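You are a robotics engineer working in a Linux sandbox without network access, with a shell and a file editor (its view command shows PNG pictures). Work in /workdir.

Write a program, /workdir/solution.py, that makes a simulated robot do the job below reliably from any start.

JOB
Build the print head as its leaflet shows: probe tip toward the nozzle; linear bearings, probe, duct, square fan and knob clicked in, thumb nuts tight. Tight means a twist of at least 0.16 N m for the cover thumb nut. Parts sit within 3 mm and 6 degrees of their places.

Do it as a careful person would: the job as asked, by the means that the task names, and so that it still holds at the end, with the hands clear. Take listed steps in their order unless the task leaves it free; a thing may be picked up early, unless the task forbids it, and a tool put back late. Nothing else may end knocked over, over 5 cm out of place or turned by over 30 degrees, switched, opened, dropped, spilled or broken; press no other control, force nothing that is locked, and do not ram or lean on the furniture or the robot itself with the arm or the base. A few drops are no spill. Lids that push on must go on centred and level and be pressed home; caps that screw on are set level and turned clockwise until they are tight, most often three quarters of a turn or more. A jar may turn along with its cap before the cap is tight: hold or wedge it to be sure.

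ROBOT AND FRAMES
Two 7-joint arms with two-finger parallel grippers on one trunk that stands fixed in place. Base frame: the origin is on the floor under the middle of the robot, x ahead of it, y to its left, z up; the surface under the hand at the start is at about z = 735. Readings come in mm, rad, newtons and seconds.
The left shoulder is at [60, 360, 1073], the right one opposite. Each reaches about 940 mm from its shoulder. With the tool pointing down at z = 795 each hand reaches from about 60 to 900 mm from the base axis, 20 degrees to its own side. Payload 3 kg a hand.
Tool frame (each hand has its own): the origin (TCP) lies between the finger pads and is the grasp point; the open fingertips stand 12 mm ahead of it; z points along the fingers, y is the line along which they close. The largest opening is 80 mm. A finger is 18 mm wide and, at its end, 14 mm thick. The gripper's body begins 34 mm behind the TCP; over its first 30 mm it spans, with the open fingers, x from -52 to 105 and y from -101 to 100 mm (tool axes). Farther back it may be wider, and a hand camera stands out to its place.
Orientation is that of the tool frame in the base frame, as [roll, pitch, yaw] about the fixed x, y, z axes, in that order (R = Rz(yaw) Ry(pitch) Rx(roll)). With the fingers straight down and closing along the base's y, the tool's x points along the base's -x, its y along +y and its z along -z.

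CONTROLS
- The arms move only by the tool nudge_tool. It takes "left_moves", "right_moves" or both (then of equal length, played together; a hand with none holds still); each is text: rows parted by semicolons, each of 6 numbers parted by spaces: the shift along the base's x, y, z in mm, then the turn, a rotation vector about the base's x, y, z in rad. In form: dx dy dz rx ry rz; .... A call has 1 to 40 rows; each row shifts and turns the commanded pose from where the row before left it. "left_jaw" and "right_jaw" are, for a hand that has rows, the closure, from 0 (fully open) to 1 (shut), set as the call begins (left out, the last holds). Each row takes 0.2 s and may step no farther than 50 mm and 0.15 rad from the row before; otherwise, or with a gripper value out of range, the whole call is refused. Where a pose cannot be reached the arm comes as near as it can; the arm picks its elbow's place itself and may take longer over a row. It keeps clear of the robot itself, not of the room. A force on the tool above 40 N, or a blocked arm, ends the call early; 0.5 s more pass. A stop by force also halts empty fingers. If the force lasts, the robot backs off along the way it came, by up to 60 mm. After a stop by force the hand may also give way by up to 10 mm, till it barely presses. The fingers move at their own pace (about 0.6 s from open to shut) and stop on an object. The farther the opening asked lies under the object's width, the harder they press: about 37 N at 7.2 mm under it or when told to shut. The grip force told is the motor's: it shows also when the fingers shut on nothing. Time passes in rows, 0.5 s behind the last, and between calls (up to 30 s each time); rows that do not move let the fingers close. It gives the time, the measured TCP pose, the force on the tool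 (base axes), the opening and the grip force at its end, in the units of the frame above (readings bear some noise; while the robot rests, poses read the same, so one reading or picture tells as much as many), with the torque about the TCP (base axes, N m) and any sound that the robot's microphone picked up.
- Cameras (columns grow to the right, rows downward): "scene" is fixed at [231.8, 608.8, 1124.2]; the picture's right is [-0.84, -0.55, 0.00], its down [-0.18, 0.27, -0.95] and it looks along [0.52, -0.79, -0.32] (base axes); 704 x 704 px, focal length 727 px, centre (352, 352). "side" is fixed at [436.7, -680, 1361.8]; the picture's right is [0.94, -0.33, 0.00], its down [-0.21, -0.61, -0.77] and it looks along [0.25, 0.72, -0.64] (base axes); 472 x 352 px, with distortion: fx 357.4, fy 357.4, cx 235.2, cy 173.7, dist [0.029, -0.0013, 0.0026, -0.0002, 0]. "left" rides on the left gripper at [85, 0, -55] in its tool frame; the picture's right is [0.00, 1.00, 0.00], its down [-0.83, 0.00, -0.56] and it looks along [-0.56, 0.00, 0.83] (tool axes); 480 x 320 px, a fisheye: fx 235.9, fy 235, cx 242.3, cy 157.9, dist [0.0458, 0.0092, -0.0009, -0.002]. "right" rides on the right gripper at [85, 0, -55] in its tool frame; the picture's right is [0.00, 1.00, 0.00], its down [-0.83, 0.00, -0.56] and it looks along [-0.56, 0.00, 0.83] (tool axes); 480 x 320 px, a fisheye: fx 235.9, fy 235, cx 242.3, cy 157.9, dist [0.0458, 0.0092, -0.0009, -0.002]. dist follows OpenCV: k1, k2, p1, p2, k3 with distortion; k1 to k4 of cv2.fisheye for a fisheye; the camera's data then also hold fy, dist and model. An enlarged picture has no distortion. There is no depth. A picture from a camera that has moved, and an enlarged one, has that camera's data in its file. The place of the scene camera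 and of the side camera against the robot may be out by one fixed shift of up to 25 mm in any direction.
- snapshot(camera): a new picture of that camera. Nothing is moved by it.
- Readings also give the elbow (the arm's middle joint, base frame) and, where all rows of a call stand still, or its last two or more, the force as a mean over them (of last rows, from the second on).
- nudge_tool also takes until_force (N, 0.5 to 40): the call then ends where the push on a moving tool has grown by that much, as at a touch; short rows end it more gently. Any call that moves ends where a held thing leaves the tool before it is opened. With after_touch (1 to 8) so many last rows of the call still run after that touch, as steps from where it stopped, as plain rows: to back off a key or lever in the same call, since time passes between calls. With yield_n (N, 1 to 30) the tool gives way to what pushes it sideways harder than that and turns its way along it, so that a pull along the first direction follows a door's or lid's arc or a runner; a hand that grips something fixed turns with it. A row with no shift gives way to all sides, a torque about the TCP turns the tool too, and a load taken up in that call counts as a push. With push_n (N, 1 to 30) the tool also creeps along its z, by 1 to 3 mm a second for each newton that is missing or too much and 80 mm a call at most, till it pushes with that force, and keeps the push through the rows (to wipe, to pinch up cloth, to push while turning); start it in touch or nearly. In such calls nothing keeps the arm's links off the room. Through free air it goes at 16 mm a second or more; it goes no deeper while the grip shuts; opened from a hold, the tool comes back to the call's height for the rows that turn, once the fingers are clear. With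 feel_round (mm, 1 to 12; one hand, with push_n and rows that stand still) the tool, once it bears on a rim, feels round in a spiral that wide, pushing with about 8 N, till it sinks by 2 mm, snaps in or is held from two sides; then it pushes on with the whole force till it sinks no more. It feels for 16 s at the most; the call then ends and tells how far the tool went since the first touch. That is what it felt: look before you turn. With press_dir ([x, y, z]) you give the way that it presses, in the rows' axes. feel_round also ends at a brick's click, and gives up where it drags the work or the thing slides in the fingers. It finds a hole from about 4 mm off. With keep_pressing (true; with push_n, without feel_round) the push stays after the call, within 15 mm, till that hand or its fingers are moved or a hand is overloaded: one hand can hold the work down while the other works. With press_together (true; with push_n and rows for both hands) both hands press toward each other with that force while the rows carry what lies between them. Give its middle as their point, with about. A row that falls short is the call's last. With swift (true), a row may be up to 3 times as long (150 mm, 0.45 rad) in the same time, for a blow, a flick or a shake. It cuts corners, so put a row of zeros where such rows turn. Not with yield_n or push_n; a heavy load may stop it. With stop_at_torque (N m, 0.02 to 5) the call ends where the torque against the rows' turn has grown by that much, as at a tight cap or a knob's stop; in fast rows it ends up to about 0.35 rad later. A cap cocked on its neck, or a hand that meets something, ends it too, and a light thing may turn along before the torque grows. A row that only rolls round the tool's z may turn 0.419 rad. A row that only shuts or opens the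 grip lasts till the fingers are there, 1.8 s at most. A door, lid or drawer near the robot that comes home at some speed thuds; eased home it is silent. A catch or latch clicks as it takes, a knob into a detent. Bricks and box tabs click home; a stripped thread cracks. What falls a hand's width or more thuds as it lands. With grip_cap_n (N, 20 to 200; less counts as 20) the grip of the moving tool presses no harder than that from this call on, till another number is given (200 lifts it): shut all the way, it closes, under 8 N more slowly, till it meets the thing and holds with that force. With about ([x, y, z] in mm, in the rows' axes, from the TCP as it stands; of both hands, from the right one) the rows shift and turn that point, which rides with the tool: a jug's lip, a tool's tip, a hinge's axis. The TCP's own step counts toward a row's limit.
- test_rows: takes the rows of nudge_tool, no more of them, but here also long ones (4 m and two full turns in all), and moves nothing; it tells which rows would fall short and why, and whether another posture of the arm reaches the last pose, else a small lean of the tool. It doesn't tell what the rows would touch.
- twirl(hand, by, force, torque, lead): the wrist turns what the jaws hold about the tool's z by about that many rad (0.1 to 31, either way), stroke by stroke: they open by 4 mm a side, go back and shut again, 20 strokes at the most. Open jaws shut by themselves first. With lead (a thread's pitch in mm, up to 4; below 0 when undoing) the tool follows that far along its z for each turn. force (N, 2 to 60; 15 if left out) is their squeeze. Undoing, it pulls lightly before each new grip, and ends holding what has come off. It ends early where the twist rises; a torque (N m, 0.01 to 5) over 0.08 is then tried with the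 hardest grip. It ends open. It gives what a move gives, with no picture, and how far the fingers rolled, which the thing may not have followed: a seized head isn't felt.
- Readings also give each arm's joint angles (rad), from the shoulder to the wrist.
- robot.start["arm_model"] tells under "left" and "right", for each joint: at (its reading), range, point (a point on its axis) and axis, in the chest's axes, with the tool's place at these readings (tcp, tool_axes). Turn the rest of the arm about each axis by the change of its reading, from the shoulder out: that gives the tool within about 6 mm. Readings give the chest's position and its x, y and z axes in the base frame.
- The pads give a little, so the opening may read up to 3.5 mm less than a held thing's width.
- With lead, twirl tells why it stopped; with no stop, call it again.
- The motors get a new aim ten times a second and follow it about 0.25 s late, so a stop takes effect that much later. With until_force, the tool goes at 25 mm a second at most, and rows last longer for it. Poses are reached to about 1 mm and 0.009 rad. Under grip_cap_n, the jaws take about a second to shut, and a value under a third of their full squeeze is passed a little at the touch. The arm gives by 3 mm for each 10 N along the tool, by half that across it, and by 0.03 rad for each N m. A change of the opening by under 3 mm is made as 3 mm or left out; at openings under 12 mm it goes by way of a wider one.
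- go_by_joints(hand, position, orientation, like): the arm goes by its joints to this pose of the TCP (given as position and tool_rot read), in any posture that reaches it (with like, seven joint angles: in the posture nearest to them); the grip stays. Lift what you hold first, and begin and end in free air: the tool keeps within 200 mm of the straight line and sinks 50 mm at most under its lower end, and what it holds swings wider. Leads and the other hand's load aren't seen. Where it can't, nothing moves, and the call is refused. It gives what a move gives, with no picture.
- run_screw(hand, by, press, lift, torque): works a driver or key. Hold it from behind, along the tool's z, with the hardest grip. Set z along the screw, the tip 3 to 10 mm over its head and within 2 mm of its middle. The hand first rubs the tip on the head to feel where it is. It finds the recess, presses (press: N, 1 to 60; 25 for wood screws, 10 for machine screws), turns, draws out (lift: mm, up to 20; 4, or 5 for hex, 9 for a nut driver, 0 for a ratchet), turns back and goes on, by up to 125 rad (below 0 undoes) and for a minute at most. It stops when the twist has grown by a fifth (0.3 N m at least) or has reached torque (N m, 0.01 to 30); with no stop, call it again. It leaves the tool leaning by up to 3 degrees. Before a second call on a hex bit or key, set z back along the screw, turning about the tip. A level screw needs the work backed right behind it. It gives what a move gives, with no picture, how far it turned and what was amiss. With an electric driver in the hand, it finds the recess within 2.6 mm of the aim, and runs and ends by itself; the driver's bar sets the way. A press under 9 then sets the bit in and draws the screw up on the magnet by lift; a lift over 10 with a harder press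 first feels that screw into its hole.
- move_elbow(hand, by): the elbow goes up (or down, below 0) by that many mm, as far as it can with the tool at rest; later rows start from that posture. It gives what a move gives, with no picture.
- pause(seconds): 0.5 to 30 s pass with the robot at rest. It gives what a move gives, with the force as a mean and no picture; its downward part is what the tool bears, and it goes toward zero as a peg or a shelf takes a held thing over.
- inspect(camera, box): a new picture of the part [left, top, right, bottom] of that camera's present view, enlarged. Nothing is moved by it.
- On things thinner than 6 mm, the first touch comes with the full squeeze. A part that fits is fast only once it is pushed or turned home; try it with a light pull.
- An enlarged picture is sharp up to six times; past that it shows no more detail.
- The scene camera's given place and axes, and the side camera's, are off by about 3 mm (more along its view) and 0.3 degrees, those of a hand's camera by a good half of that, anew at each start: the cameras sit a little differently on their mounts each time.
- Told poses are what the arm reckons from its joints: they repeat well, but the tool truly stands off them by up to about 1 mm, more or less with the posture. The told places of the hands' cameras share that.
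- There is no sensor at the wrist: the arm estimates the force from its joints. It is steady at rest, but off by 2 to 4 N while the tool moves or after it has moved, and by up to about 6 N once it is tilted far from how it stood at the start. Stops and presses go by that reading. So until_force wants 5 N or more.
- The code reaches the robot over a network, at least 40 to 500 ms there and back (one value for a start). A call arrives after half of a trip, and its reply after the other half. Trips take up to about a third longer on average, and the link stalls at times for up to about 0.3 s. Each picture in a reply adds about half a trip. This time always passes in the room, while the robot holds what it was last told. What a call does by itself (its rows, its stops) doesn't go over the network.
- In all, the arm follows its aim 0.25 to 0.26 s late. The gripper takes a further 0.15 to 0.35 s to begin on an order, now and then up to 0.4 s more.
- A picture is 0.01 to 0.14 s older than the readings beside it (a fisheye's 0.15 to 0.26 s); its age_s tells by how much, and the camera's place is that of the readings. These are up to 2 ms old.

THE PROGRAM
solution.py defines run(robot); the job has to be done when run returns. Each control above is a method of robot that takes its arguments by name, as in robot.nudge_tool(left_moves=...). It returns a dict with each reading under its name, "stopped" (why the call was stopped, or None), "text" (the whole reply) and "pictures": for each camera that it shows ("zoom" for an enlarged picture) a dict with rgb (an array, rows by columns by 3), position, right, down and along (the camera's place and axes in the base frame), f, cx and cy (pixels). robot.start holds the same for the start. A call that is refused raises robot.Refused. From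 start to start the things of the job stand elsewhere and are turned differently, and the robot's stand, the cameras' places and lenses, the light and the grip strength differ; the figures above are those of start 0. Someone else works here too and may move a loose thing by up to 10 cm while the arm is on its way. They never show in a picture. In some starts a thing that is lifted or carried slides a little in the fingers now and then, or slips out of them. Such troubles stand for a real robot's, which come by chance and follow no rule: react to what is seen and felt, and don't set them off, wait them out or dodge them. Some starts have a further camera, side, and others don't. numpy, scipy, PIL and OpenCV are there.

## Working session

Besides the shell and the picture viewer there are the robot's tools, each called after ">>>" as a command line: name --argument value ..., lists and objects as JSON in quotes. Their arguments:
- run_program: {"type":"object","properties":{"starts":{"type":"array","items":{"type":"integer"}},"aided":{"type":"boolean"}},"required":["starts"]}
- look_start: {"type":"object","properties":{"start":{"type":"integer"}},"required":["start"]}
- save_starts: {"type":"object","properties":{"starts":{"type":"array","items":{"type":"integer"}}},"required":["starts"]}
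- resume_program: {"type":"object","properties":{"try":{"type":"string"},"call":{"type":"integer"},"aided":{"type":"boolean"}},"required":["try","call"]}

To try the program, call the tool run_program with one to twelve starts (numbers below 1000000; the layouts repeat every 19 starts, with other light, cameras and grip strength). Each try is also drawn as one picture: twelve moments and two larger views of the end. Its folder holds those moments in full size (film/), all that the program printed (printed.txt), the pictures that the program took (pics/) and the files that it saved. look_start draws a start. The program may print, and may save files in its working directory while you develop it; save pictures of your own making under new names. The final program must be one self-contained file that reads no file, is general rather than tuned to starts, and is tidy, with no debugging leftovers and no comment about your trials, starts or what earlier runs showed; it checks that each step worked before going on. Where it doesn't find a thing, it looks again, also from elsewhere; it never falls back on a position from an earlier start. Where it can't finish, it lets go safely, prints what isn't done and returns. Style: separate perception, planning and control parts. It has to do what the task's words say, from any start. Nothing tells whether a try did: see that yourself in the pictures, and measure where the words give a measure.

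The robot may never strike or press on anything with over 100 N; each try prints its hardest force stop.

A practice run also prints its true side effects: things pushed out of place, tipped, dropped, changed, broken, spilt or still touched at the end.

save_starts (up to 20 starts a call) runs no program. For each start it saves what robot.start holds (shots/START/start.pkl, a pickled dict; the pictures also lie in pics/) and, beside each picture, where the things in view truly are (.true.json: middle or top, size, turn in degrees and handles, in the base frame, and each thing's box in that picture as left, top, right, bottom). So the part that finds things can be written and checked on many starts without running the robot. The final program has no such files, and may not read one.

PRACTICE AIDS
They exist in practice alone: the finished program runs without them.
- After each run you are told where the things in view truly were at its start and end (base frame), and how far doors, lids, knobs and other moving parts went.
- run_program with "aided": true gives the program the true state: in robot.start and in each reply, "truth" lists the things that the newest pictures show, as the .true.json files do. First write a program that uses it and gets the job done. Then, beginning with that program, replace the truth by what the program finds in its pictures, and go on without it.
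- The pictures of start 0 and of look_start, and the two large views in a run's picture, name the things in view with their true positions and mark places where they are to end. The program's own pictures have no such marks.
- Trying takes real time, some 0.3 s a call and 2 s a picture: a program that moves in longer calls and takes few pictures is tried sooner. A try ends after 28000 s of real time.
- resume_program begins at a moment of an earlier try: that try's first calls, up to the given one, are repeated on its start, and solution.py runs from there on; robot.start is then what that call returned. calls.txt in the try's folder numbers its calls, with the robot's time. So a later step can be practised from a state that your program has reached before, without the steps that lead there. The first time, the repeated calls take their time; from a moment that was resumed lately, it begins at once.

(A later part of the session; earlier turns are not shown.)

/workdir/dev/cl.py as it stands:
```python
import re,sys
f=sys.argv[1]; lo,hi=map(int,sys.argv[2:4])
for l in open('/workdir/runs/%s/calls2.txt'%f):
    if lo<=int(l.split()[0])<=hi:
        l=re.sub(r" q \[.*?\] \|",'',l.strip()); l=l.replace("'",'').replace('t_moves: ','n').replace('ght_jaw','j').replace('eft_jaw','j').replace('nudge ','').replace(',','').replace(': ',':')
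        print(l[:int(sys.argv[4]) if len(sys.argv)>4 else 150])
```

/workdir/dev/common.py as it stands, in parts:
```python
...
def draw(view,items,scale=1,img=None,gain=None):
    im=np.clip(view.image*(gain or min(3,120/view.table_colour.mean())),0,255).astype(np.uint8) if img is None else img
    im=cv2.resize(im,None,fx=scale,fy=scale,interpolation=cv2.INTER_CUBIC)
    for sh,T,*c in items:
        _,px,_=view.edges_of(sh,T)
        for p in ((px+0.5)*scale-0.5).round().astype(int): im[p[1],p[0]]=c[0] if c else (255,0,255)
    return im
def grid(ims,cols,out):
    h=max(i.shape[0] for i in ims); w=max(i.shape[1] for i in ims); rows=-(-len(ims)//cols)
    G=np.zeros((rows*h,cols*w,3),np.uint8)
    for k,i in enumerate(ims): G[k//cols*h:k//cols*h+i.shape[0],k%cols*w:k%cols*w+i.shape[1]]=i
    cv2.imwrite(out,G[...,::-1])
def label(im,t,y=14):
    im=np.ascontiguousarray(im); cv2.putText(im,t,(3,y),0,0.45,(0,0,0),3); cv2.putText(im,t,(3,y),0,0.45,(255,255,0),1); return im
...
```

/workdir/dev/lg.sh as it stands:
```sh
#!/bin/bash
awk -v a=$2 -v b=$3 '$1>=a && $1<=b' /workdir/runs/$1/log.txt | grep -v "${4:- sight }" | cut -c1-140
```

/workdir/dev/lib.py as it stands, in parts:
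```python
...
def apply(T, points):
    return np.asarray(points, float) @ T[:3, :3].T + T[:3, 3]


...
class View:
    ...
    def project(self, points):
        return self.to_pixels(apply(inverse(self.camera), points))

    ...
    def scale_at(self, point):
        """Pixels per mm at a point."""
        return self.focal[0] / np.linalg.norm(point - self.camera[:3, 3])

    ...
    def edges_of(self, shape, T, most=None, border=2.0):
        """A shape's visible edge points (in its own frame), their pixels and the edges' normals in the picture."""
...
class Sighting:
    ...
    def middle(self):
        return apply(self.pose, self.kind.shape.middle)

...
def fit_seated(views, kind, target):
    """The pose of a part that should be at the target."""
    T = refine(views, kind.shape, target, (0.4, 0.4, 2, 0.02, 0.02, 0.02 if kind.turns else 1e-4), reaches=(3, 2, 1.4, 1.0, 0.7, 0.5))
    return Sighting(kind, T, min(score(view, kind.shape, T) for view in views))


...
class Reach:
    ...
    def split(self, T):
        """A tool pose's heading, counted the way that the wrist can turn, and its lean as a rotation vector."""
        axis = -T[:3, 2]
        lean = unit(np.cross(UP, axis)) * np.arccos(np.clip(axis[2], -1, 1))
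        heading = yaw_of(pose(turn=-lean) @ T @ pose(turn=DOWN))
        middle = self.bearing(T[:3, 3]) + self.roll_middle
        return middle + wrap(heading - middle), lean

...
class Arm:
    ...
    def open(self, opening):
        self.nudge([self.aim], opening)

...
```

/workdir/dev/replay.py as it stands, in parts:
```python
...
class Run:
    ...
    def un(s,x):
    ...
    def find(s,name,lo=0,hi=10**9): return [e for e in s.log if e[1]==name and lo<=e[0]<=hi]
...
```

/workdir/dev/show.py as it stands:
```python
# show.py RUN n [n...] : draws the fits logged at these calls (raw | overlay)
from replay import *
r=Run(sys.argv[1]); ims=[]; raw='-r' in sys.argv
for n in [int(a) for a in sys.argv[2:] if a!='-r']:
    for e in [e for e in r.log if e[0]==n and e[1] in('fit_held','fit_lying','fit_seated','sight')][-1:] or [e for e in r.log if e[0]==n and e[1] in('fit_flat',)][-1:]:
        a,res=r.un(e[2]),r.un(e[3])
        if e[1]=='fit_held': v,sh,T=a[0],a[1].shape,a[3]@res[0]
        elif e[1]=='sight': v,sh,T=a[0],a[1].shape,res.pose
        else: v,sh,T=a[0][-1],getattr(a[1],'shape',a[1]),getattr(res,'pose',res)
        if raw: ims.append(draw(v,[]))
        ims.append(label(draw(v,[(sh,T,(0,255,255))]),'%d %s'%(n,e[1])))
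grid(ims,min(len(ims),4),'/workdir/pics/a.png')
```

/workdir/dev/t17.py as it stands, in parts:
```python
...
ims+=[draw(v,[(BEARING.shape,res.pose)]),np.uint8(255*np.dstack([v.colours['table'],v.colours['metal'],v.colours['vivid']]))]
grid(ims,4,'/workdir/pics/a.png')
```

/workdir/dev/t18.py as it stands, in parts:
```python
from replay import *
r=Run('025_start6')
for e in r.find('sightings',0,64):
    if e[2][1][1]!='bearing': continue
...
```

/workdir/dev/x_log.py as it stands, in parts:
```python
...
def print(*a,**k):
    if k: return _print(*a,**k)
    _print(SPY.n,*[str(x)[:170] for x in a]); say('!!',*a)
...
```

```bash
cd /workdir/dev && cat > t19.py <<'E'
from replay import *
r=Run('025_start6'); ims=[]
def crop(v,f,txt,rad=24):
    im=draw(v,[(f.kind.shape,f.pose,(0,255,255))],3); c=((v.project(f.middle[None])[0]+.5)*3).astype(int); h=int(rad*3*v.scale_at(f.middle))
    im=cv2.copyMakeBorder(im,h,h,h,h,0)[c[1]:c[1]+2*h,c[0]:c[0]+2*h]
    return label(cv2.resize(im,(250,250),interpolation=cv2.INTER_AREA),txt)
for e in r.find('sightings',0,64):
    if e[2][1][1]!='bearing': continue
    v,k=r.un(e[2])
    for f in r.un(e[3]):
        near=min(np.linalg.norm(f.middle[:2]-p) for p in ((456,130),(536,85)))<12
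        if near or f.score>0.64: ims.append(crop(v,f,'%d %s %.2f'%(e[0],'T' if near else 'F',f.score)))
grid(ims[:15],5,'/workdir/pics/a.png')
E
python3 t19.py
```

```text
Traceback (most recent call last):
  File "/workdir/dev/t19.py", line 12, in <module>
    if near or f.score>0.64: ims.append(crop(v,f,'%d %s %.2f'%(e[0],'T' if near else 'F',f.score)))
                                        ~~~~^^^^^^^^^^^^^^^^^^^^^^^^^^^^^^^^^^^^^^^^^^^^^^^^^^^^^^
  File "/workdir/dev/t19.py", line 6, in crop
    return label(cv2.resize(im,(250,250),interpolation=cv2.INTER_AREA),txt)
                 ~~~~~~~~~~^^^^^^^^^^^^^^^^^^^^^^^^^^^^^^^^^^^^^^^^^^^
cv2.error: OpenCV(4.12.0) /io/opencv/modules/imgproc/src/resize.cpp:4208: error: (-215:Assertion failed) !ssize.empty() in function 'resize'
```

View /workdir/pics/a.png

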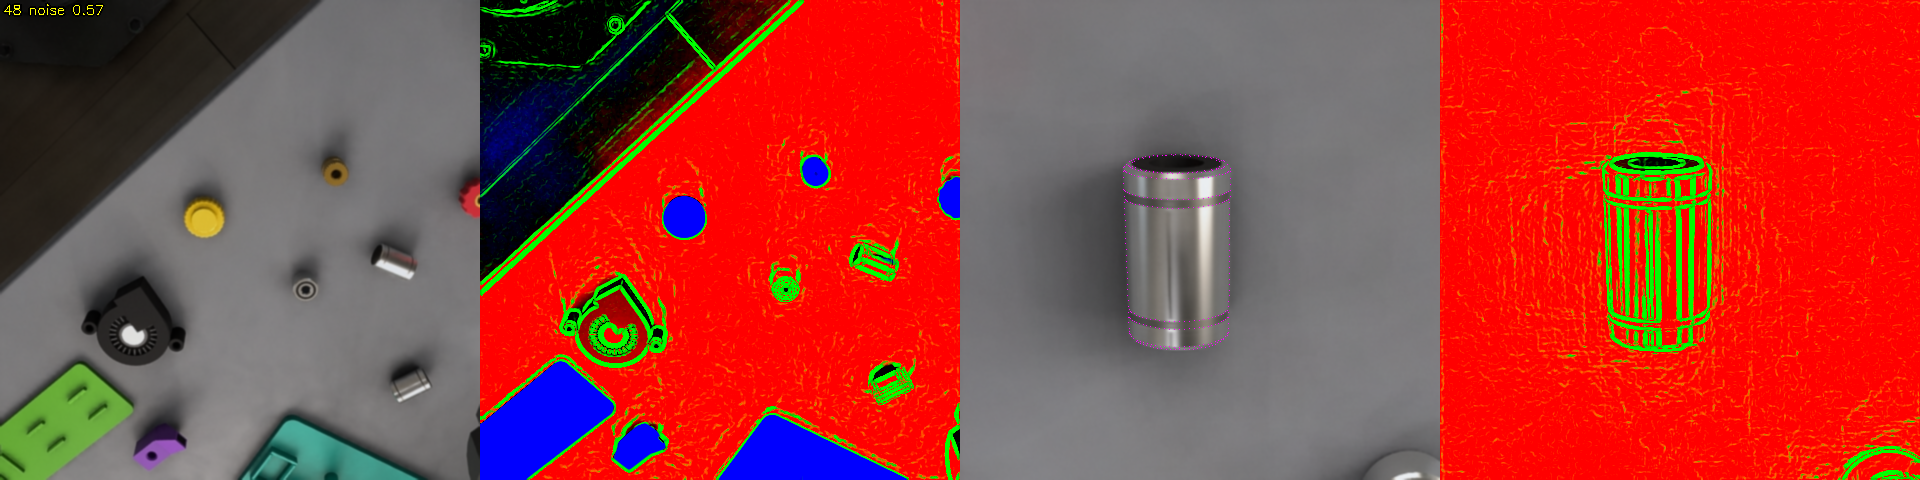

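```bash
cd /workdir/dev && cat >> common.py <<'E'
def crop(v,sh,T,txt,rad=24,size=250):
    m=apply(T,sh.middle); c=v.project(m[None])[0]; h=rad*v.scale_at(m); z=size/(2*h)
    M=np.array([[z,0,size/2-z*c[0]],[0,z,size/2-z*c[1]]])
    im=cv2.warpAffine(draw(v,[]),M,(size,size),flags=cv2.INTER_CUBIC)
    for p in (v.edges_of(sh,T)[1]@M[:,:2].T+M[:,2]).round().astype(int):
        if (p>=0).all() and (p<size).all(): im[p[1],p[0]]=(0,255,255)
    return label(im,txt)
E
cat > t19.py <<'E'
from replay import *
r=Run('025_start6'); ims=[]
for e in r.find('sightings',0,64):
    if e[2][1][1]!='bearing': continue
    v,k=r.un(e[2])
    for f in r.un(e[3]):
        near=min(np.linalg.norm(f.middle[:2]-p) for p in ((456,130),(536,85)))<12
        if near or f.score>0.64: ims.append(crop(v,f.kind.shape,f.pose,'%d %s %.2f'%(e[0],'T' if near else 'F',f.score)))
grid(ims[:15],5,'/workdir/pics/a.png')
E
python3 t19.py
```

```text
(no output)
```

View /workdir/pics/a.png

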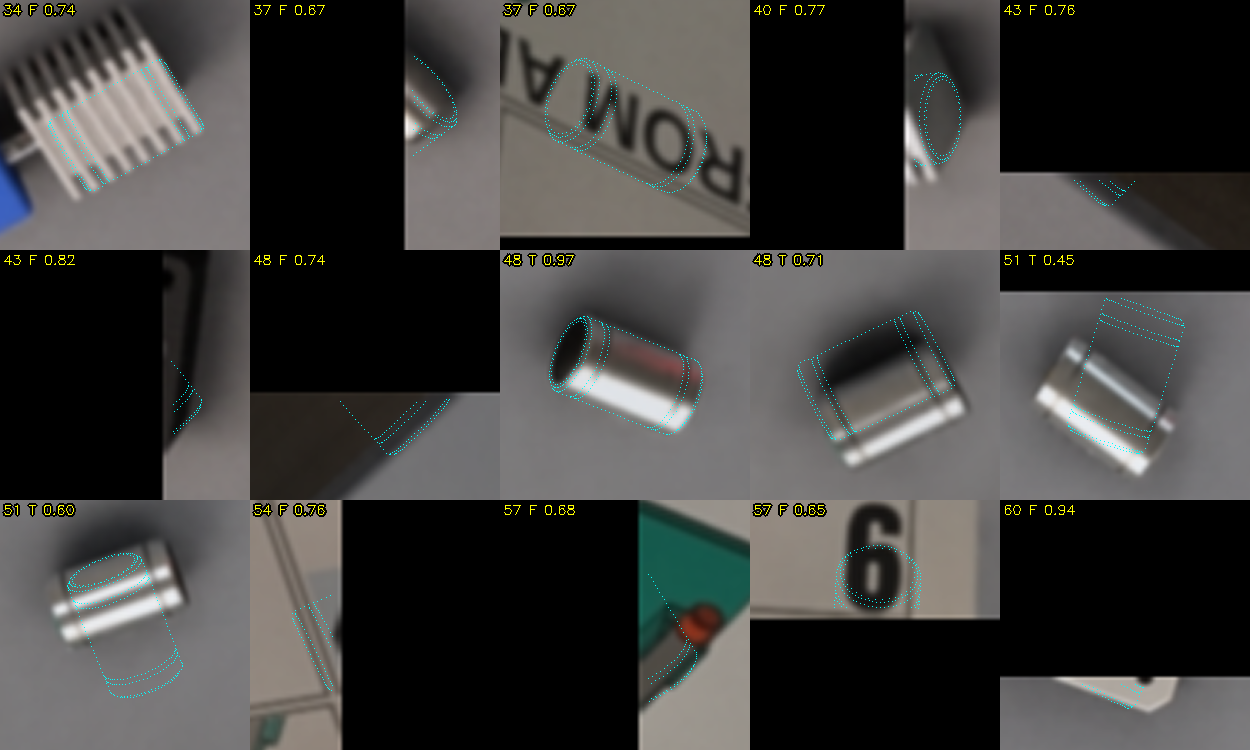

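```bash
cd /workdir/dev && ./lg.sh 025_start5 100 200 | head -70; python3 cl.py 025_start5 126 166 130
```

```text
100 lower 12 False [0.2 0.1 0.5] ['snap']
101 fit_lying [-0.  -0.  -0.2][-0. -0. -0.] 0.52
102 lower 10 False [-0.2  0.4  0.4] ['snap']
104 < take 22.9
106 fit_held [-0.  -0.   0.1][-0.1 -1.1  0.3] 0.99
107 fit_flat [-0.   0.2  0.5][ 0.  0. -0.] 0.92
109 fit_flat [-0.1  0.  -0.7][ 0.  0. -0.] 0.92
110 fit_held [-0.   0.   0.1][-0.  -1.2  0.3] 0.99
114 lower 12 True [0.4 1.  6. ] []
116 lower 32.0 False [ 0.4  0.3 14.1] ['snap']
120 fit_flat [-0.2  0.5  0.4][0.  0.  0.1] 0.94
120 fit_seated [ 0.1 -0.6 -1.7][ 0.6 -0.6 -0.7] 1.00
120 > mount ======== bearing
120 > take bearing [336.4 -59.7 742.5] 0.92 v2 right g0 f0 lean 0.45 play 14 cost 1.5
124 lower 12 False [ 0.3  0.5 -0.1] ['snap']
125 fit_lying [ 0.1  0.1 -0.1][ 0. -0.  1.] 0.97
126 lower 10 False [ 0.5  0.8 -0.2] ['snap']
128 < take 23.1
130 fit_held [-0.   0.   0.1][-0.2 -1.7  0.4] 0.98
131 fit_flat [-0.6 -0.3  0.2][0.  0.  0.1] 0.90
133 fit_flat [0.3 0.1 0.4][ 0.   0.  -0.1] 0.84
134 fit_held [-0.   0.   0.2][-0.  -1.3  0.3] 0.98
138 lower 12 True [1.  0.1 5.6] []
140 lower 32.0 False [ 0.8 -0.2 13.8] []
144 fit_flat [0.6 4.3 0. ][0.  0.  1.6] 0.48
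144 !! Trying again: the carriage is not where it was
148 sight_carriage 0.93 [555.2  81.2 735. ]
148 > mount ======== bearing
151 fit_flat [ 0.3 -0.5 -0.3][ 0.  -0.  -0.2] 0.92
151 fit_seated [1.6 0.5 2.1][-0.5  2.3  1. ] 0.45
151 > press 
154 lower 32.0 False [0.4 0.3 6.4] ['thud']
154 < press ['thud']
157 fit_flat [-1.3 -0.  -0. ][ 0.   0.  -0.1] 0.93
157 fit_seated [ 0.2  0.4 -0.8][-0.3  2.4 -4.4] 0.49
157 > press 
160 lower 32.0 False [0.8 0.2 6.5] ['thud']
160 < press ['thud']
163 fit_flat [0.2 0.1 0.1][0. 0. 0.] 0.94
163 fit_seated [ 0.2  0.8 -1.4][-0.8  0.9 -5.2] 0.52
165 !! Trying again: the bearing is not in its seat
167 > mount ======== bearing
167 !! Trying again: there is no way to move the bearing
169 > mount ======== bearing
169 !! Trying again: there is no way to move the bearing
171 > mount ======== bearing
171 !! Trying again: there is no way to move the bearing
173 > mount ======== bearing
173 !! Trying again: there is no way to move the bearing
175 > mount ======== bearing
175 !! Trying again: there is no way to move the bearing
177 > mount ======== bearing
177 !! Gave up: there is no way to move the bearing
179 !! Not mounted: bearing, duct, blower, hot end, motor, extruder body, idler wheel, drive gear, cover, thumb nut, thumb nut, knob, square
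126 t232 r {l_force:10 n5} [335.3 -59.5 755.6] F [0.3 -1.4 2.1] Mz -0.08 w 38.2 0.2
127 t233 r {j:1.0 n1} [335.2 -59.5 755.8] F [0.2 -1.4 2.4] Mz -0.08 w 23.1 29.9
128 t234 r {n2} [334.7 -60.1 775.2] F [-0.3 -0.8 1.0] Mz -0.18 w 23.1 29.9
129 t239 r {n15} [603.3 53.5 833.9] F [-1.2 -1.1 0.4] Mz -0.16 w 23.1 29.4
130 inspect right
131 inspect right
132 t242 r {n4} [603.8 52.8 772.8] F [-2.2 0.3 -0.5] Mz -0.03 w 23.1 29.8
133 inspect right
134 inspect right
135 t245 r {n4} [603.5 53.1 771.2] F [-1.5 -0.4 2.7] Mz -0.03 w 23.1 30.2
136 t246 r {n4} [603.5 53.0 771.4] F [-1.9 1.4 0.6] Mz -0.08 w 23.1 29.8
137 t248 r {n4} [602.9 52.5 770.3] F [-3.1 0.9 1.5] Mz -0.09 w 23.1 30.1
138 t252 r {l_force:12 n11} [604.1 52.6 762.0] F [-2.4 0.2 1.4] Mz -0.22 w 23.1 29.7 stopped in row 11 (right hand)
139 t256 r {l_force:32.0 n15} [605.0 53.3 761.6] F [-9.9 -3.6 30.8] Mz -0.08 w 23.1 29.8
140 t257 r {n1} [603.9 52.3 761.8] F [-0.9 1.4 4.4] Mz -0.18 w 23.1 29.8
141 t258 r {j:0.65 n1} [603.5 51.8 760.4] F [0.2 1.2 1.3] Mz -0.07 w 29.4 17.7
142 t260 r {n5} [603.3 52.2 824.4] F [-0.5 0.6 -0.2] Mz -0.24 w 29.4 17.4
143 t262 r {j:0.0 n1} [603.2 52.3 824.2] F [-0.7 0.4 1.0] Mz -0.22 w 79.8 0.0 heard:thud
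144 inspect right
145 t264 r {j:0.0 n1} [603.2 52.3 824.2] F [-0.7 0.4 1.1] Mz -0.22 w 79.8 0.2
146 t265 r {n3} [603.4 52.2 854.0] F [-0.6 0.9 0.0] Mz -0.21 w 79.8 0.0
147 t268 r {n8} [509.1 51.9 1018.4] F [0.0 -0.8 1.1] Mz -0.21 w 79.8 0.1
148 inspect right
149 t270 r {n1} [509.0 52.1 1018.7] F [-1.2 -0.1 1.9] Mz -0.22 w 79.8 0.0
150 t271 r {j:0.0 n1} [509.0 52.1 1018.7] F [-1.2 -0.1 1.9] Mz -0.23 w 79.8 0.1
151 inspect right
152 t277 r {j:1.0 n19} [615.1 52.2 776.9] F [-0.6 0.4 2.9] Mz 0.08 w 0.0 23.5
153 t283 r {l_force:32.0 n26} [615.4 52.1 758.9] F [-3.7 -2.0 15.4] Mz 0.0 w 0.0 23.3
154 t284 r {n1} [614.9 51.8 759.1] F [-0.6 0.1 3.0] Mz 0.15 w 0.0 23.3
155 t286 r {n5} [614.2 51.8 823.9] F [-0.2 1.4 1.1] Mz -0.29 w 0.0 23.6
156 t288 r {j:0.0 n1} [614.3 51.9 824.1] F [-0.2 1.5 1.4] Mz -0.3 w 79.6 0.1
157 inspect right
158 t290 r {j:1.0 n4} [614.9 52.6 776.1] F [-1.5 0.0 1.8] Mz 0.08 w 0.0 23.5
159 t297 r {l_force:32.0 n26} [615.3 52.9 758.9] F [-3.8 -3.7 16.4] Mz -0.07 w 0.0 23.7
160 t298 r {n1} [615.3 52.9 759.1] F [0.7 0.1 5.0] Mz -0.08 w 0.0 23.4
161 t300 r {n5} [614.8 52.5 823.6] F [-1.2 0.2 0.4] Mz -0.15 w 0.0 24.1
162 t301 r {j:0.0 n1} [614.8 52.6 823.2] F [-1.2 0.2 0.4] Mz -0.15 w 79.8 0.0
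163 inspect right
164 t304 r {n5} [577.8 25.2 1018.2] F [-0.5 -0.5 2.3] Mz -0.18 w 79.8 0.1
165 inspect right
166 t308 r {j:0.0 n1} [577.9 25.2 1018.1] F [-0.7 -0.1 1.4] Mz -0.15 w 79.8 0.1
```

```bash
cd /workdir/dev && python3 show.py 025_start5 131 133 134 144 151 157 163 109; grep -n "^13[89] \|^14[0-3] " ../runs/025_start5/calls2.txt | cut -c1-420
```

```text
138:138 t252 nudge r {'l_force': 12, 't_moves': 11} [604.1, 52.6, 762.0] F [-2.4, 0.2, 1.4] Mz -0.22 w 23.1 29.7 q [0.4 1.1 0.2 0.7] | stopped in row 11 (right hand)
139:139 t256 nudge r {'l_force': 32.0, 't_moves': 15} [605.0, 53.3, 761.6] F [-9.9, -3.6, 30.8] Mz -0.08 w 23.1 29.8 q [0.4 1.1 0.2 0.7] | 
140:140 t257 nudge r {'t_moves': 1} [603.9, 52.3, 761.8] F [-0.9, 1.4, 4.4] Mz -0.18 w 23.1 29.8 q [0.4 1.1 0.2 0.7] | 
141:141 t258 nudge r {'ght_jaw': 0.65, 't_moves': 1} [603.5, 51.8, 760.4] F [0.2, 1.2, 1.3] Mz -0.07 w 29.4 17.7 q [0.4 1.1 0.2 0.7] | 
142:142 t260 nudge r {'t_moves': 5} [603.3, 52.2, 824.4] F [-0.5, 0.6, -0.2] Mz -0.24 w 29.4 17.4 q [0.4 1.  0.2 0.7] | 
143:143 t262 nudge r {'ght_jaw': 0.0, 't_moves': 1} [603.2, 52.3, 824.2] F [-0.7, 0.4, 1.0] Mz -0.22 w 79.8 0.0 q [0.4 1.  0.2 0.7] | heard: thud
```

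View /workdir/pics/a.png

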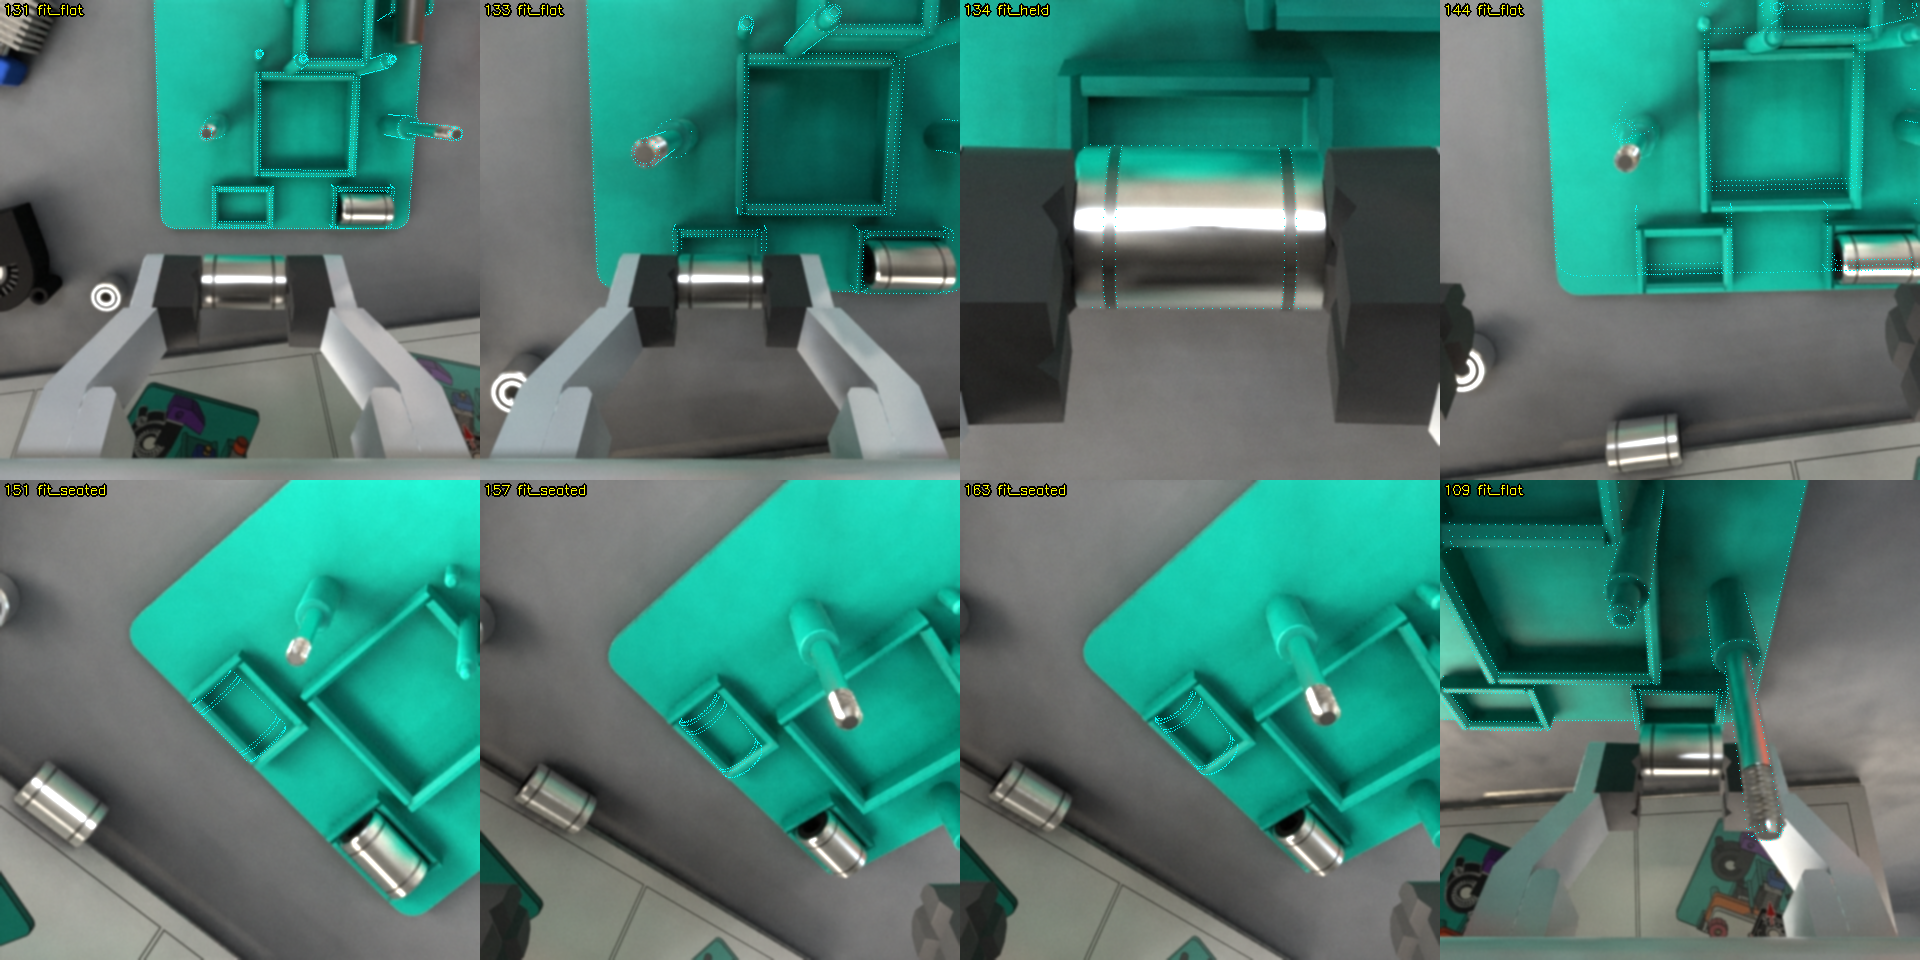

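```bash
cd /workdir/dev
./lg.sh 025_start13 66 135 | grep -v "lower\|fit_flat"; python3 cl.py 025_start13 103 128 130; ls ../runs/025_start13/pics | sed -n '1,400p' | awk 'NR%20==0' | head; for r in 1 3 7 8; do grep -h "fit_seated" ../runs/025_start$r/log.txt | awk '{printf "%s ",$NF}'; echo; done
```

```text
72 fit_lying [ 0.2 -0.1 -1.2][-0. -0. -0.] 0.65
75 < take 40.3
75 > lay_down [623.4 -96.8 735. ]
77 fit_held [ 0.1 -0.  -0.5][ 0.  -0.7 -0.1] 0.77
81 > take carriage [779.4 -14.  766.9] 0.00 v1 left g0 f1 lean -0.15 play 14 cost 0.7
89 fit_lying [-0.1  0.  -0.6][ 0.  0. -0.] 0.91
92 < take 27.7
92 > lay_down [689.4  -4.  735. ]
98 > take probe [ 652.2 -332.1  741. ] 0.94 v2 right g0 f1 lean 0.00 play 14 cost 0.1
105 fit_lying [-0.1  0.  -0. ][ 0.   0.  -0.4] 0.86
108 < take 10.9
109 !! Trying again: the right hand stopped in row 4 (right hand): the held thing left the tool; the commanded pose is now the measured one
114 > mount ======== probe
116 > take probe [ 636.4 -301.2  741. ] 0.76 v2 right g0 f0 lean 0.00 play 14 cost 0.3
121 fit_lying [-0. -0.  0.][-0. -0.  0.] 0.48
124 < take 10.9
125 !! Trying again: the right hand stopped in row 11 (right hand): the held thing left the tool; the commanded pose is now the measured one
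130 > mount ======== probe
103 t170 r {j:0.68 n2} [635.2 -318.6 820.5] F [-0.3 -0.6 0.2] Mz -0.04 w 26.1 0.1
104 t173 r {l_force:12 n12} [634.5 -318.2 767.4] F [0.1 0.3 1.2] Mz 0.04 w 26.1 0.0
105 inspect right
106 t175 r {l_force:10 n6} [635.2 -318.3 749.2] F [0.3 -1.0 0.6] Mz -0.1 w 26.1 0.0
107 t176 r {j:1.0 n1} [635.3 -318.2 749.3] F [0.4 -0.8 0.9] Mz -0.09 w 10.9 39.1
108 t177 r {n2} [634.5 -318.1 768.4] F [1.0 -0.9 0.0] Mz -0.09 w 10.9 39.4
109 t178 r {n12} [640.0 -271.5 829.0] F [0.5 -0.5 0.0] Mz -0.22 w 0.0 30.2 stopped in row 4 (right hand):the held thing left the t
110 t180 r {j:0.93 n1} [639.8 -271.3 828.9] F [0.5 0.0 0.2] Mz -0.14 w 5.9 0.0
111 t180 r {n2} [639.6 -271.8 855.0] F [0.5 -0.2 -0.3] Mz -0.15 w 5.9 0.0
112 t182 r {j:0.0 n1} [639.6 -271.8 855.0] F [0.4 0.0 -0.3] Mz -0.15 w 79.9 0.1
113 t184 r {n9} [621.0 -272.8 1023.7] F [1.4 0.0 -0.2] Mz -0.18 w 79.9 0.1
114 inspect right
115 t186 r {n2} [644.5 -297.5 1030.3] F [-0.6 -0.2 1.3] Mz -0.31 w 79.9 0.0
116 inspect right
117 t190 r {j:0.0 n17} [615.7 -265.2 860.0] F [0.4 0.5 1.2] Mz -0.09 w 79.9 0.1
118 inspect right
119 t192 r {j:0.68 n1} [626.0 -283.2 820.1] F [0.7 -0.6 0.3] Mz -0.09 w 26.1 0.1
120 t195 r {l_force:12 n12} [626.7 -283.0 767.1] F [0.2 -0.1 0.1] Mz 0.05 w 26.1 0.1
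121 inspect right
122 t197 r {l_force:10 n6} [627.0 -283.4 748.6] F [0.3 -1.0 -0.4] Mz 0.11 w 26.1 0.1
123 t198 r {j:1.0 n1} [626.9 -283.5 748.6] F [0.2 -0.9 -0.4] Mz 0.11 w 10.9 39.0
124 t199 r {n2} [626.4 -283.4 768.2] F [-0.7 -0.6 -0.5] Mz -0.26 w 10.9 38.7
125 t202 r {n11} [674.4 70.8 827.2] F [1.3 -1.1 -0.2] Mz -0.1 w 0.0 30.5 stopped in row 11 (right hand):the held thing left the to
126 t204 r {j:0.93 n1} [674.4 70.5 827.0] F [1.0 -0.9 0.4] Mz -0.12 w 5.9 0.1
127 t204 r {n2} [674.4 70.6 854.7] F [0.9 -0.3 0.0] Mz -0.04 w 5.9 0.1
128 t206 r {j:0.0 n1} [674.4 70.7 854.9] F [0.8 -0.2 0.4] Mz -0.04 w 79.9 0.1
015_zoom.png
040_right.png
061_left.png
080_left.png
144_zoom.png
175_zoom.png
200_zoom.png
226_zoom.png
253_zoom.png
277_zoom.png
0.92 0.79 0.95 0.96 0.88 0.78 0.87 0.98 0.86 0.97 0.45 0.99 0.83 0.87 0.94 0.79 
0.82 0.86 0.99 0.97 0.97 0.86 0.74 0.85 0.94 0.94 0.94 0.64 0.99 0.83 0.84 0.86 0.76 
0.85 0.91 0.98 0.99 0.62 0.84 0.91 0.93 0.87 0.97 0.46 0.97 0.89 0.87 0.99 0.78 
0.97 0.87 0.99 0.99 0.89 0.72 0.86 0.95 0.95 0.90 0.50 0.99 0.87 0.83 0.89 0.76 
```

```bash
cd /workdir/dev && cat > t20.py <<'E'
from replay import *
ims=[]
r=Run('025_start13')
for n in (130,): v=r.un(r.find('sightings',n,n)[0][2])[0]; ims.append(draw(v,[]))
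e=r.find('fit_lying',121,121)[0]; a=r.un(e[2]); ims.append(draw(a[0][-1],[(a[1].shape,e[3],(0,255,255))]))
for run,k in (('025_start1',10),('025_start7',10),('025_start8',10),('025_start3',11),('025_start7',4)):
    r=Run(run); e=r.find('fit_seated')[k]; a,res=r.un(e[2]),r.un(e[3]); ims.append(label(draw(a[0][-1],[(a[1].shape,res.pose,(255,0,255))]),'%s %.2f'%(a[1].name,res.score)))
r=Run('025_start5'); e=r.find('fit_lying',101,101)[0]; a=r.un(e[2]); ims.append(draw(a[0][-1],[(a[1].shape,e[3],(0,255,255))]))
grid(ims,4,'/workdir/pics/a.png')
E
python3 t20.py; ./lg.sh 025_start3 195 262 | grep -v "lower\|fit_flat"
```

```text
195 fit_held [-0.   0.   0.4][ 0.1 -0.6  0. ] 0.99
203 !! Trying again: the right hand stopped in row 2 (right hand): the held thing left the tool; the commanded pose is now the measured one
206 > mount ======== bearing
209 fit_seated [-0.  -0.1 -0.3][0.1 0.1 0.3] 0.97
209 > mount ======== duct
209 > take duct [ 488.1 -206.9  746.5] 0.94 v4 right g0 f1 lean 0.00 play 14 cost 0.0
214 fit_lying [-0.1  0.2 -0.8][ 0.  -0.  -0.2] 0.94
217 < take 37.4
219 fit_held [ 0.   0.  -0.5][-0.1 -0.2  0.3] 0.92
223 fit_held [ 0.  -0.  -0.5][-0.2 -0.2  0.6] 0.92
231 fit_seated [ 0.  -0.7  1.2][-0.2 -0.5  0.5] 0.86
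236 fit_lying [ 0.1  0.  -0.2][ 0.   0.  -0.1] 0.54
239 < take 50.4
241 fit_held [-0.   0.  -0.4][ 0.1  0.1 -0.3] 0.73
244 !! Trying again: the carriage is not where it was
247 sight_carriage 0.68 [511.8  -8.9 735. ]
249 fit_held [-0.   0.1 -0.4][ 0.1  0.1 -0.1] 0.73
253 fit_held [-0.   0.  -0.4][ 0.4  0.5 -0.2] 0.66
259 fit_held [-0.   0.1 -0.4][ 0.4  0.5 -0.1] 0.66
```

View /workdir/pics/a.png

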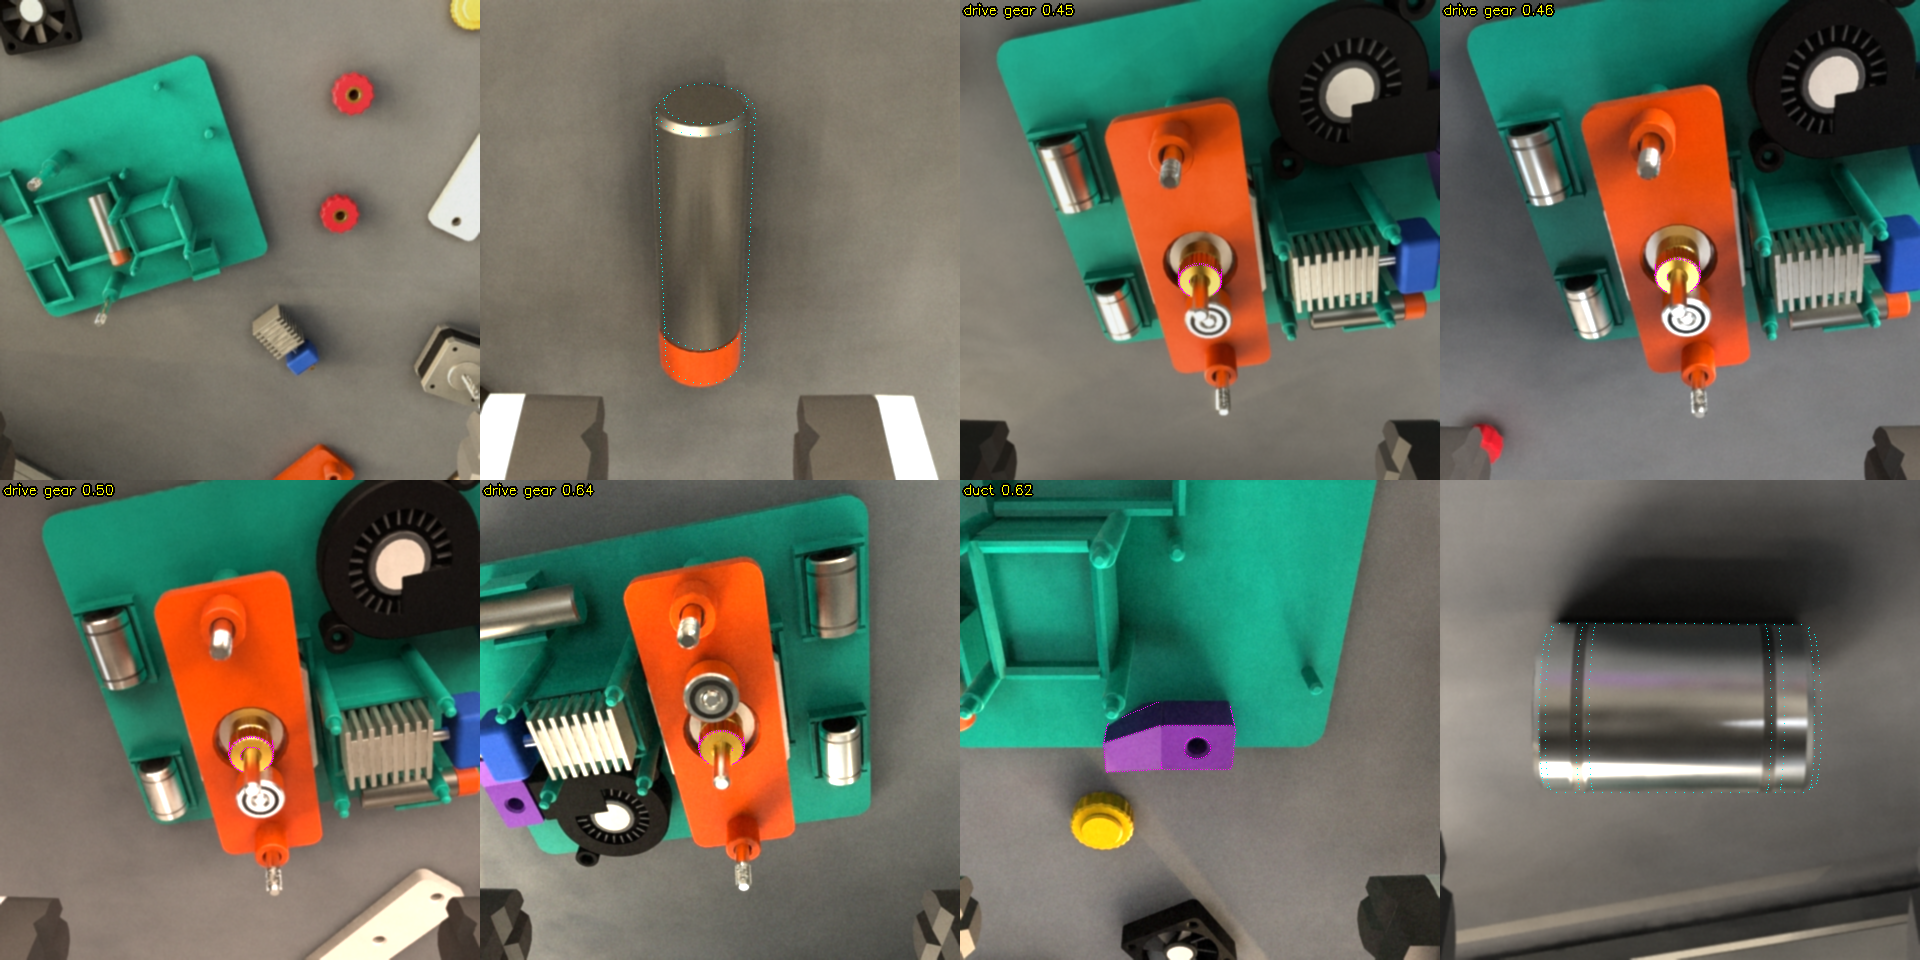

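```bash
cd /workdir/dev && cat > slides.py <<'E'
import sys,glob,re,numpy as np
for d in sorted(sum((glob.glob('/workdir/runs/%s*'%a) for a in sys.argv[1:]),[])):
    part=''
    for l in open(d+'/log.txt'):
        if '> take' in l: part=l.split('take ')[1].split(' [')[0]
        if 'fit_held' in l:
            v=np.array(re.findall(r'-?\d+\.\d*',l),float)
            if np.abs(v[:3]).max()>1.3 or np.abs(v[3:6]).max()>3 or v[6]<0.5: print(d.split('/')[-1],part,l.strip())
E
python3 slides.py 023 025; python3 cl.py 025_start3 199 204; echo; ./lg.sh 025_start1 205 281 | grep -v fit_flat | cut -c1-100 | head -40
```

```text
023_start0 probe 138 fit_held [-0.2 -0.2  1.2][-0.  -4.6  0.1] 0.94
023_start0 extruder body 368 fit_held [ 0.6 -0.1  0.8][ 0.   4.3 -0.2] 0.91
023_start14 bearing 142 fit_held [ 0.5  0.  -0.6][ 0.2 -3.5  0.4] 1.00
023_start14 duct 169 fit_held [-0.2  0.  -0. ][ 3.2  0.1 -0.7] 0.89
023_start14 cover 356 fit_held [-0.6 -0.   2.2][-0.6  2.6  0. ] 0.97
025_start1 bearing 128 fit_held [-0.  -0.1 -0. ][-0.  -3.4 -0.5] 0.98
025_start1 bearing 132 fit_held [-0.  -0.1  0.1][-0.  -3.7 -0.3] 0.99
025_start1 hot end 202 fit_held [-1.4  0.1 -1.5][ 0.5  0.3 -0.3] 0.92
025_start1 motor 318 fit_held [ 0.  -0.1 -0.5][-0.2  1.1  0.1] 0.34
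025_start1 drive gear 385 fit_held [-0.  -0.   0.3][0.1 1.4 0. ] 0.41
025_start1 drive gear 393 fit_held [-0.  -0.   0.2][-0.1  1.8  0. ] 0.40
025_start3 bearing 102 fit_held [-0.  -0.   0.2][ 0.1 -3.4  0. ] 0.97
025_start3 knob 684 fit_held [-0.   0.  -1.1][0.1 6.2 0. ] 0.86
025_start8 blower 320 fit_held [ 0.  -0.1  0.7][ 0.5 -4.1 -0.6] 0.77
199 t340 r {l_force:12 n11} [544.0 52.6 759.9] F [0.9 -1.0 1.3] Mz 0.02 w 23.1 32.3 stopped in row 11 (right hand)
200 t343 r {l_force:32.0 n15} [544.5 53.8 759.1] F [-3.1 -5.4 29.8] Mz 0.1 w 23.1 33.0 heard:snap
201 t344 r {n1} [543.8 52.9 759.1] F [-0.5 -0.1 2.5] Mz 0.02 w 23.1 32.7
202 t346 r {j:0.65 n1} [543.6 52.6 758.0] F [-0.5 1.0 0.5] Mz -0.07 w 29.6 19.7
203 t347 r {n5} [543.2 52.1 780.9] F [-0.3 0.8 -1.0] Mz -0.21 w 27.3 1.6 stopped in row 2 (right hand):the held thing left the tool; the commanded pos
204 t348 r {j:0.58 n1} [543.2 52.3 781.0] F [-0.4 -0.2 -1.1] Mz -0.18 w 33.0 0.0

206 fit_held [ 0. -0. -0.][-0.   0.  -0.1] 0.90
210 lower 12 True [ 0.2 -0.1 12.6] []
214 fit_held [ 0.  -0.1 -0. ][-0.1  0.   0.1] 0.89
218 lower 12 True [ 0.1  0.7 12. ] []
222 fit_held [ 0. -0. -0.][-0.   0.   0.2] 0.90
224 lower 12 True [0.8 0.1 9.5] []
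228 fit_held [ 0. -0. -0.][-0.1  0.1  0.3] 0.87
230 lower 12 True [ 0.3  0.3 12.6] []
234 fit_held [ 0. -0. -0.][-0.2  0.1  0.2] 0.89
238 lower 12 True [ 0.9  0.7 12.4] []
242 fit_held [ 0. -0. -0.][-0.2  0.1  0.2] 0.88
246 lower 12 True [ 1.4 -0.1  9.2] []
250 fit_held [ 0. -0. -0.][-0.2  0.1  0.3] 0.87
252 lower 12 True [ 0.9  0.2 12.4] []
256 fit_held [ 0.  -0.1 -0. ][-0.2  0.1  0.3] 0.88
260 lower 12 True [ 0.8  0.5 12.6] []
264 fit_held [-0.  -0.1  0.5][-0.2 -0.8  0.3] 0.93
266 lower 12 True [0.4 0.1 9.3] []
270 fit_held [-0.  -0.1  0.5][-0.1 -0.8  0.4] 0.92
272 lower 12 True [1.2 0.2 9. ] []
274 > lay_down [449.6 108.6 735. ]
276 fit_held [ 0. -0.  0.][-0.2 -0.1  0.3] 0.97
278 lower 8 True [0.  0.9 4. ] []
280 !! Trying again: the hot end did not go in as it was held
```

```bash
cd /workdir/dev && ./lg.sh 025_start8 160 180 | cut -c1-110; python3 cl.py 025_start8 165 170;  ./lg.sh 025_start8 222 306 | grep -v fit_flat | cut -c1-100 | head -40
```

```text
160 lower 12 True [0.4 0.7 5.1] ['snap']
164 fit_flat [-0.1  0.6 -0.5][0.  0.  0.1] 0.89
164 fit_seated [-0.  -0.4 -0.1][0.4 0.1 0.2] 0.99
164 > mount ======== bearing
164 > take bearing [ 675.8 -121.7  742.5] 0.90 v5 right g0 f0 lean 0.00 play 14 cost 5.8
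168 lower 12 True [ 0.3 -0.2 11.9] ['snap']
168 !! Trying again: something is in the way over the bearing
170 > mount ======== bearing
170 > take bearing [ 676.  -121.2  742.5] 0.90 v5 right g0 f0 lean 0.00 play 14 cost 6.1
174 lower 12 False [-0.5 -0.1  0.9] ['snap']
175 fit_lying [ 0.1  0.7 -0.1][ 0.  -0.  -0.7] 0.98
176 lower 10 True [-0.7  0.4  1.4] ['snap']
178 < take 22.6
180 fit_held [-0.  -0.1  0.8][ 0.  -2.4 -0.2] 0.99
165 t277 r {j:0.0 n7} [701.1 -90.8 861.1] F [0.5 -0.4 -0.9] Mz -0.07 w 80.0 0.0
166 inspect right
167 t279 r {j:0.53 n2} [676.0 -121.2 820.2] F [1.9 -1.0 -1.0] Mz 0.03 w 38.3 0.2
168 t282 r {l_force:12 n11} [676.3 -121.4 781.9] F [0.8 0.0 -0.6] Mz -0.16 w 38.3 0.1 stopped in row 11 (right hand)
169 t283 r {j:0.45 n1} [675.8 -120.6 782.1] F [1.1 -0.5 -0.5] Mz -0.09 w 44.4 0.1
170 t285 r {n5} [675.8 -121.2 854.7] F [1.3 -1.3 -0.8] Mz -0.15 w 44.4 0.1
222 lower 12 False [ 0.2  0.3 -1.2] ['snap']
223 fit_lying [ 0.3  0.3 -0.9][-0.   0.  -0.5] 0.73
224 lower 10 False [ 0.4  0.  -1.3] ['snap']
226 < take 50.5
228 fit_held [-0.   0.1 -0.8][ 0.2  0.9 -0.5] 0.54
232 fit_held [-0.   0.1 -0.8][ 0.6  0.8 -0.4] 0.59
236 lower 12 False [0.4 0.5 2.2] []
240 fit_held [-0.   0.2 -0.8][ 0.5  0.8 -0.4] 0.60
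244 lower 12 False [-0.1 -0.4  1.9] []
248 fit_held [-0.   0.1 -0.8][ 0.6  0.8 -0.4] 0.62
251 lower 12 True [0.1 0.1 2.3] []
255 fit_held [-0.   0.2 -0.8][ 0.5  0.8 -0.4] 0.61
258 lower 12 False [-0.1  0.1  1.7] []
262 fit_held [-0.   0.1 -0.8][ 0.6  0.8 -0.5] 0.60
264 lower 12 False [ 0.  -0.   1.9] []
268 fit_held [-0.   0.1 -0.8][ 0.5  0.8 -0.5] 0.62
270 lower 12 False [-0.4 -0.2  1.5] []
274 fit_held [-0.   0.2 -0.8][ 0.5  0.8 -0.4] 0.62
276 lower 12 False [0.6 0.1 1.7] []
280 fit_held [-0.   0.2 -0.8][ 0.5  0.8 -0.5] 0.56
282 lower 12 False [-0.1 -0.3  2.1] []
286 fit_held [-0.   0.2 -0.8][ 0.5  0.7 -0.4] 0.57
288 lower 12 False [-0.1 -0.2  2.4] []
292 fit_held [-0.   0.2 -0.8][ 0.6  0.8 -0.5] 0.57
297 lower 12 False [0.2 0.3 3.6] []
299 > lay_down [621.9 -90.  735. ]
301 fit_held [-0.   0.2 -0.8][ 0.7  0.5 -0.5] 0.76
303 lower 8 True [0.5 0.5 4.4] []
305 !! Trying again: the blower did not go in as it was held
```

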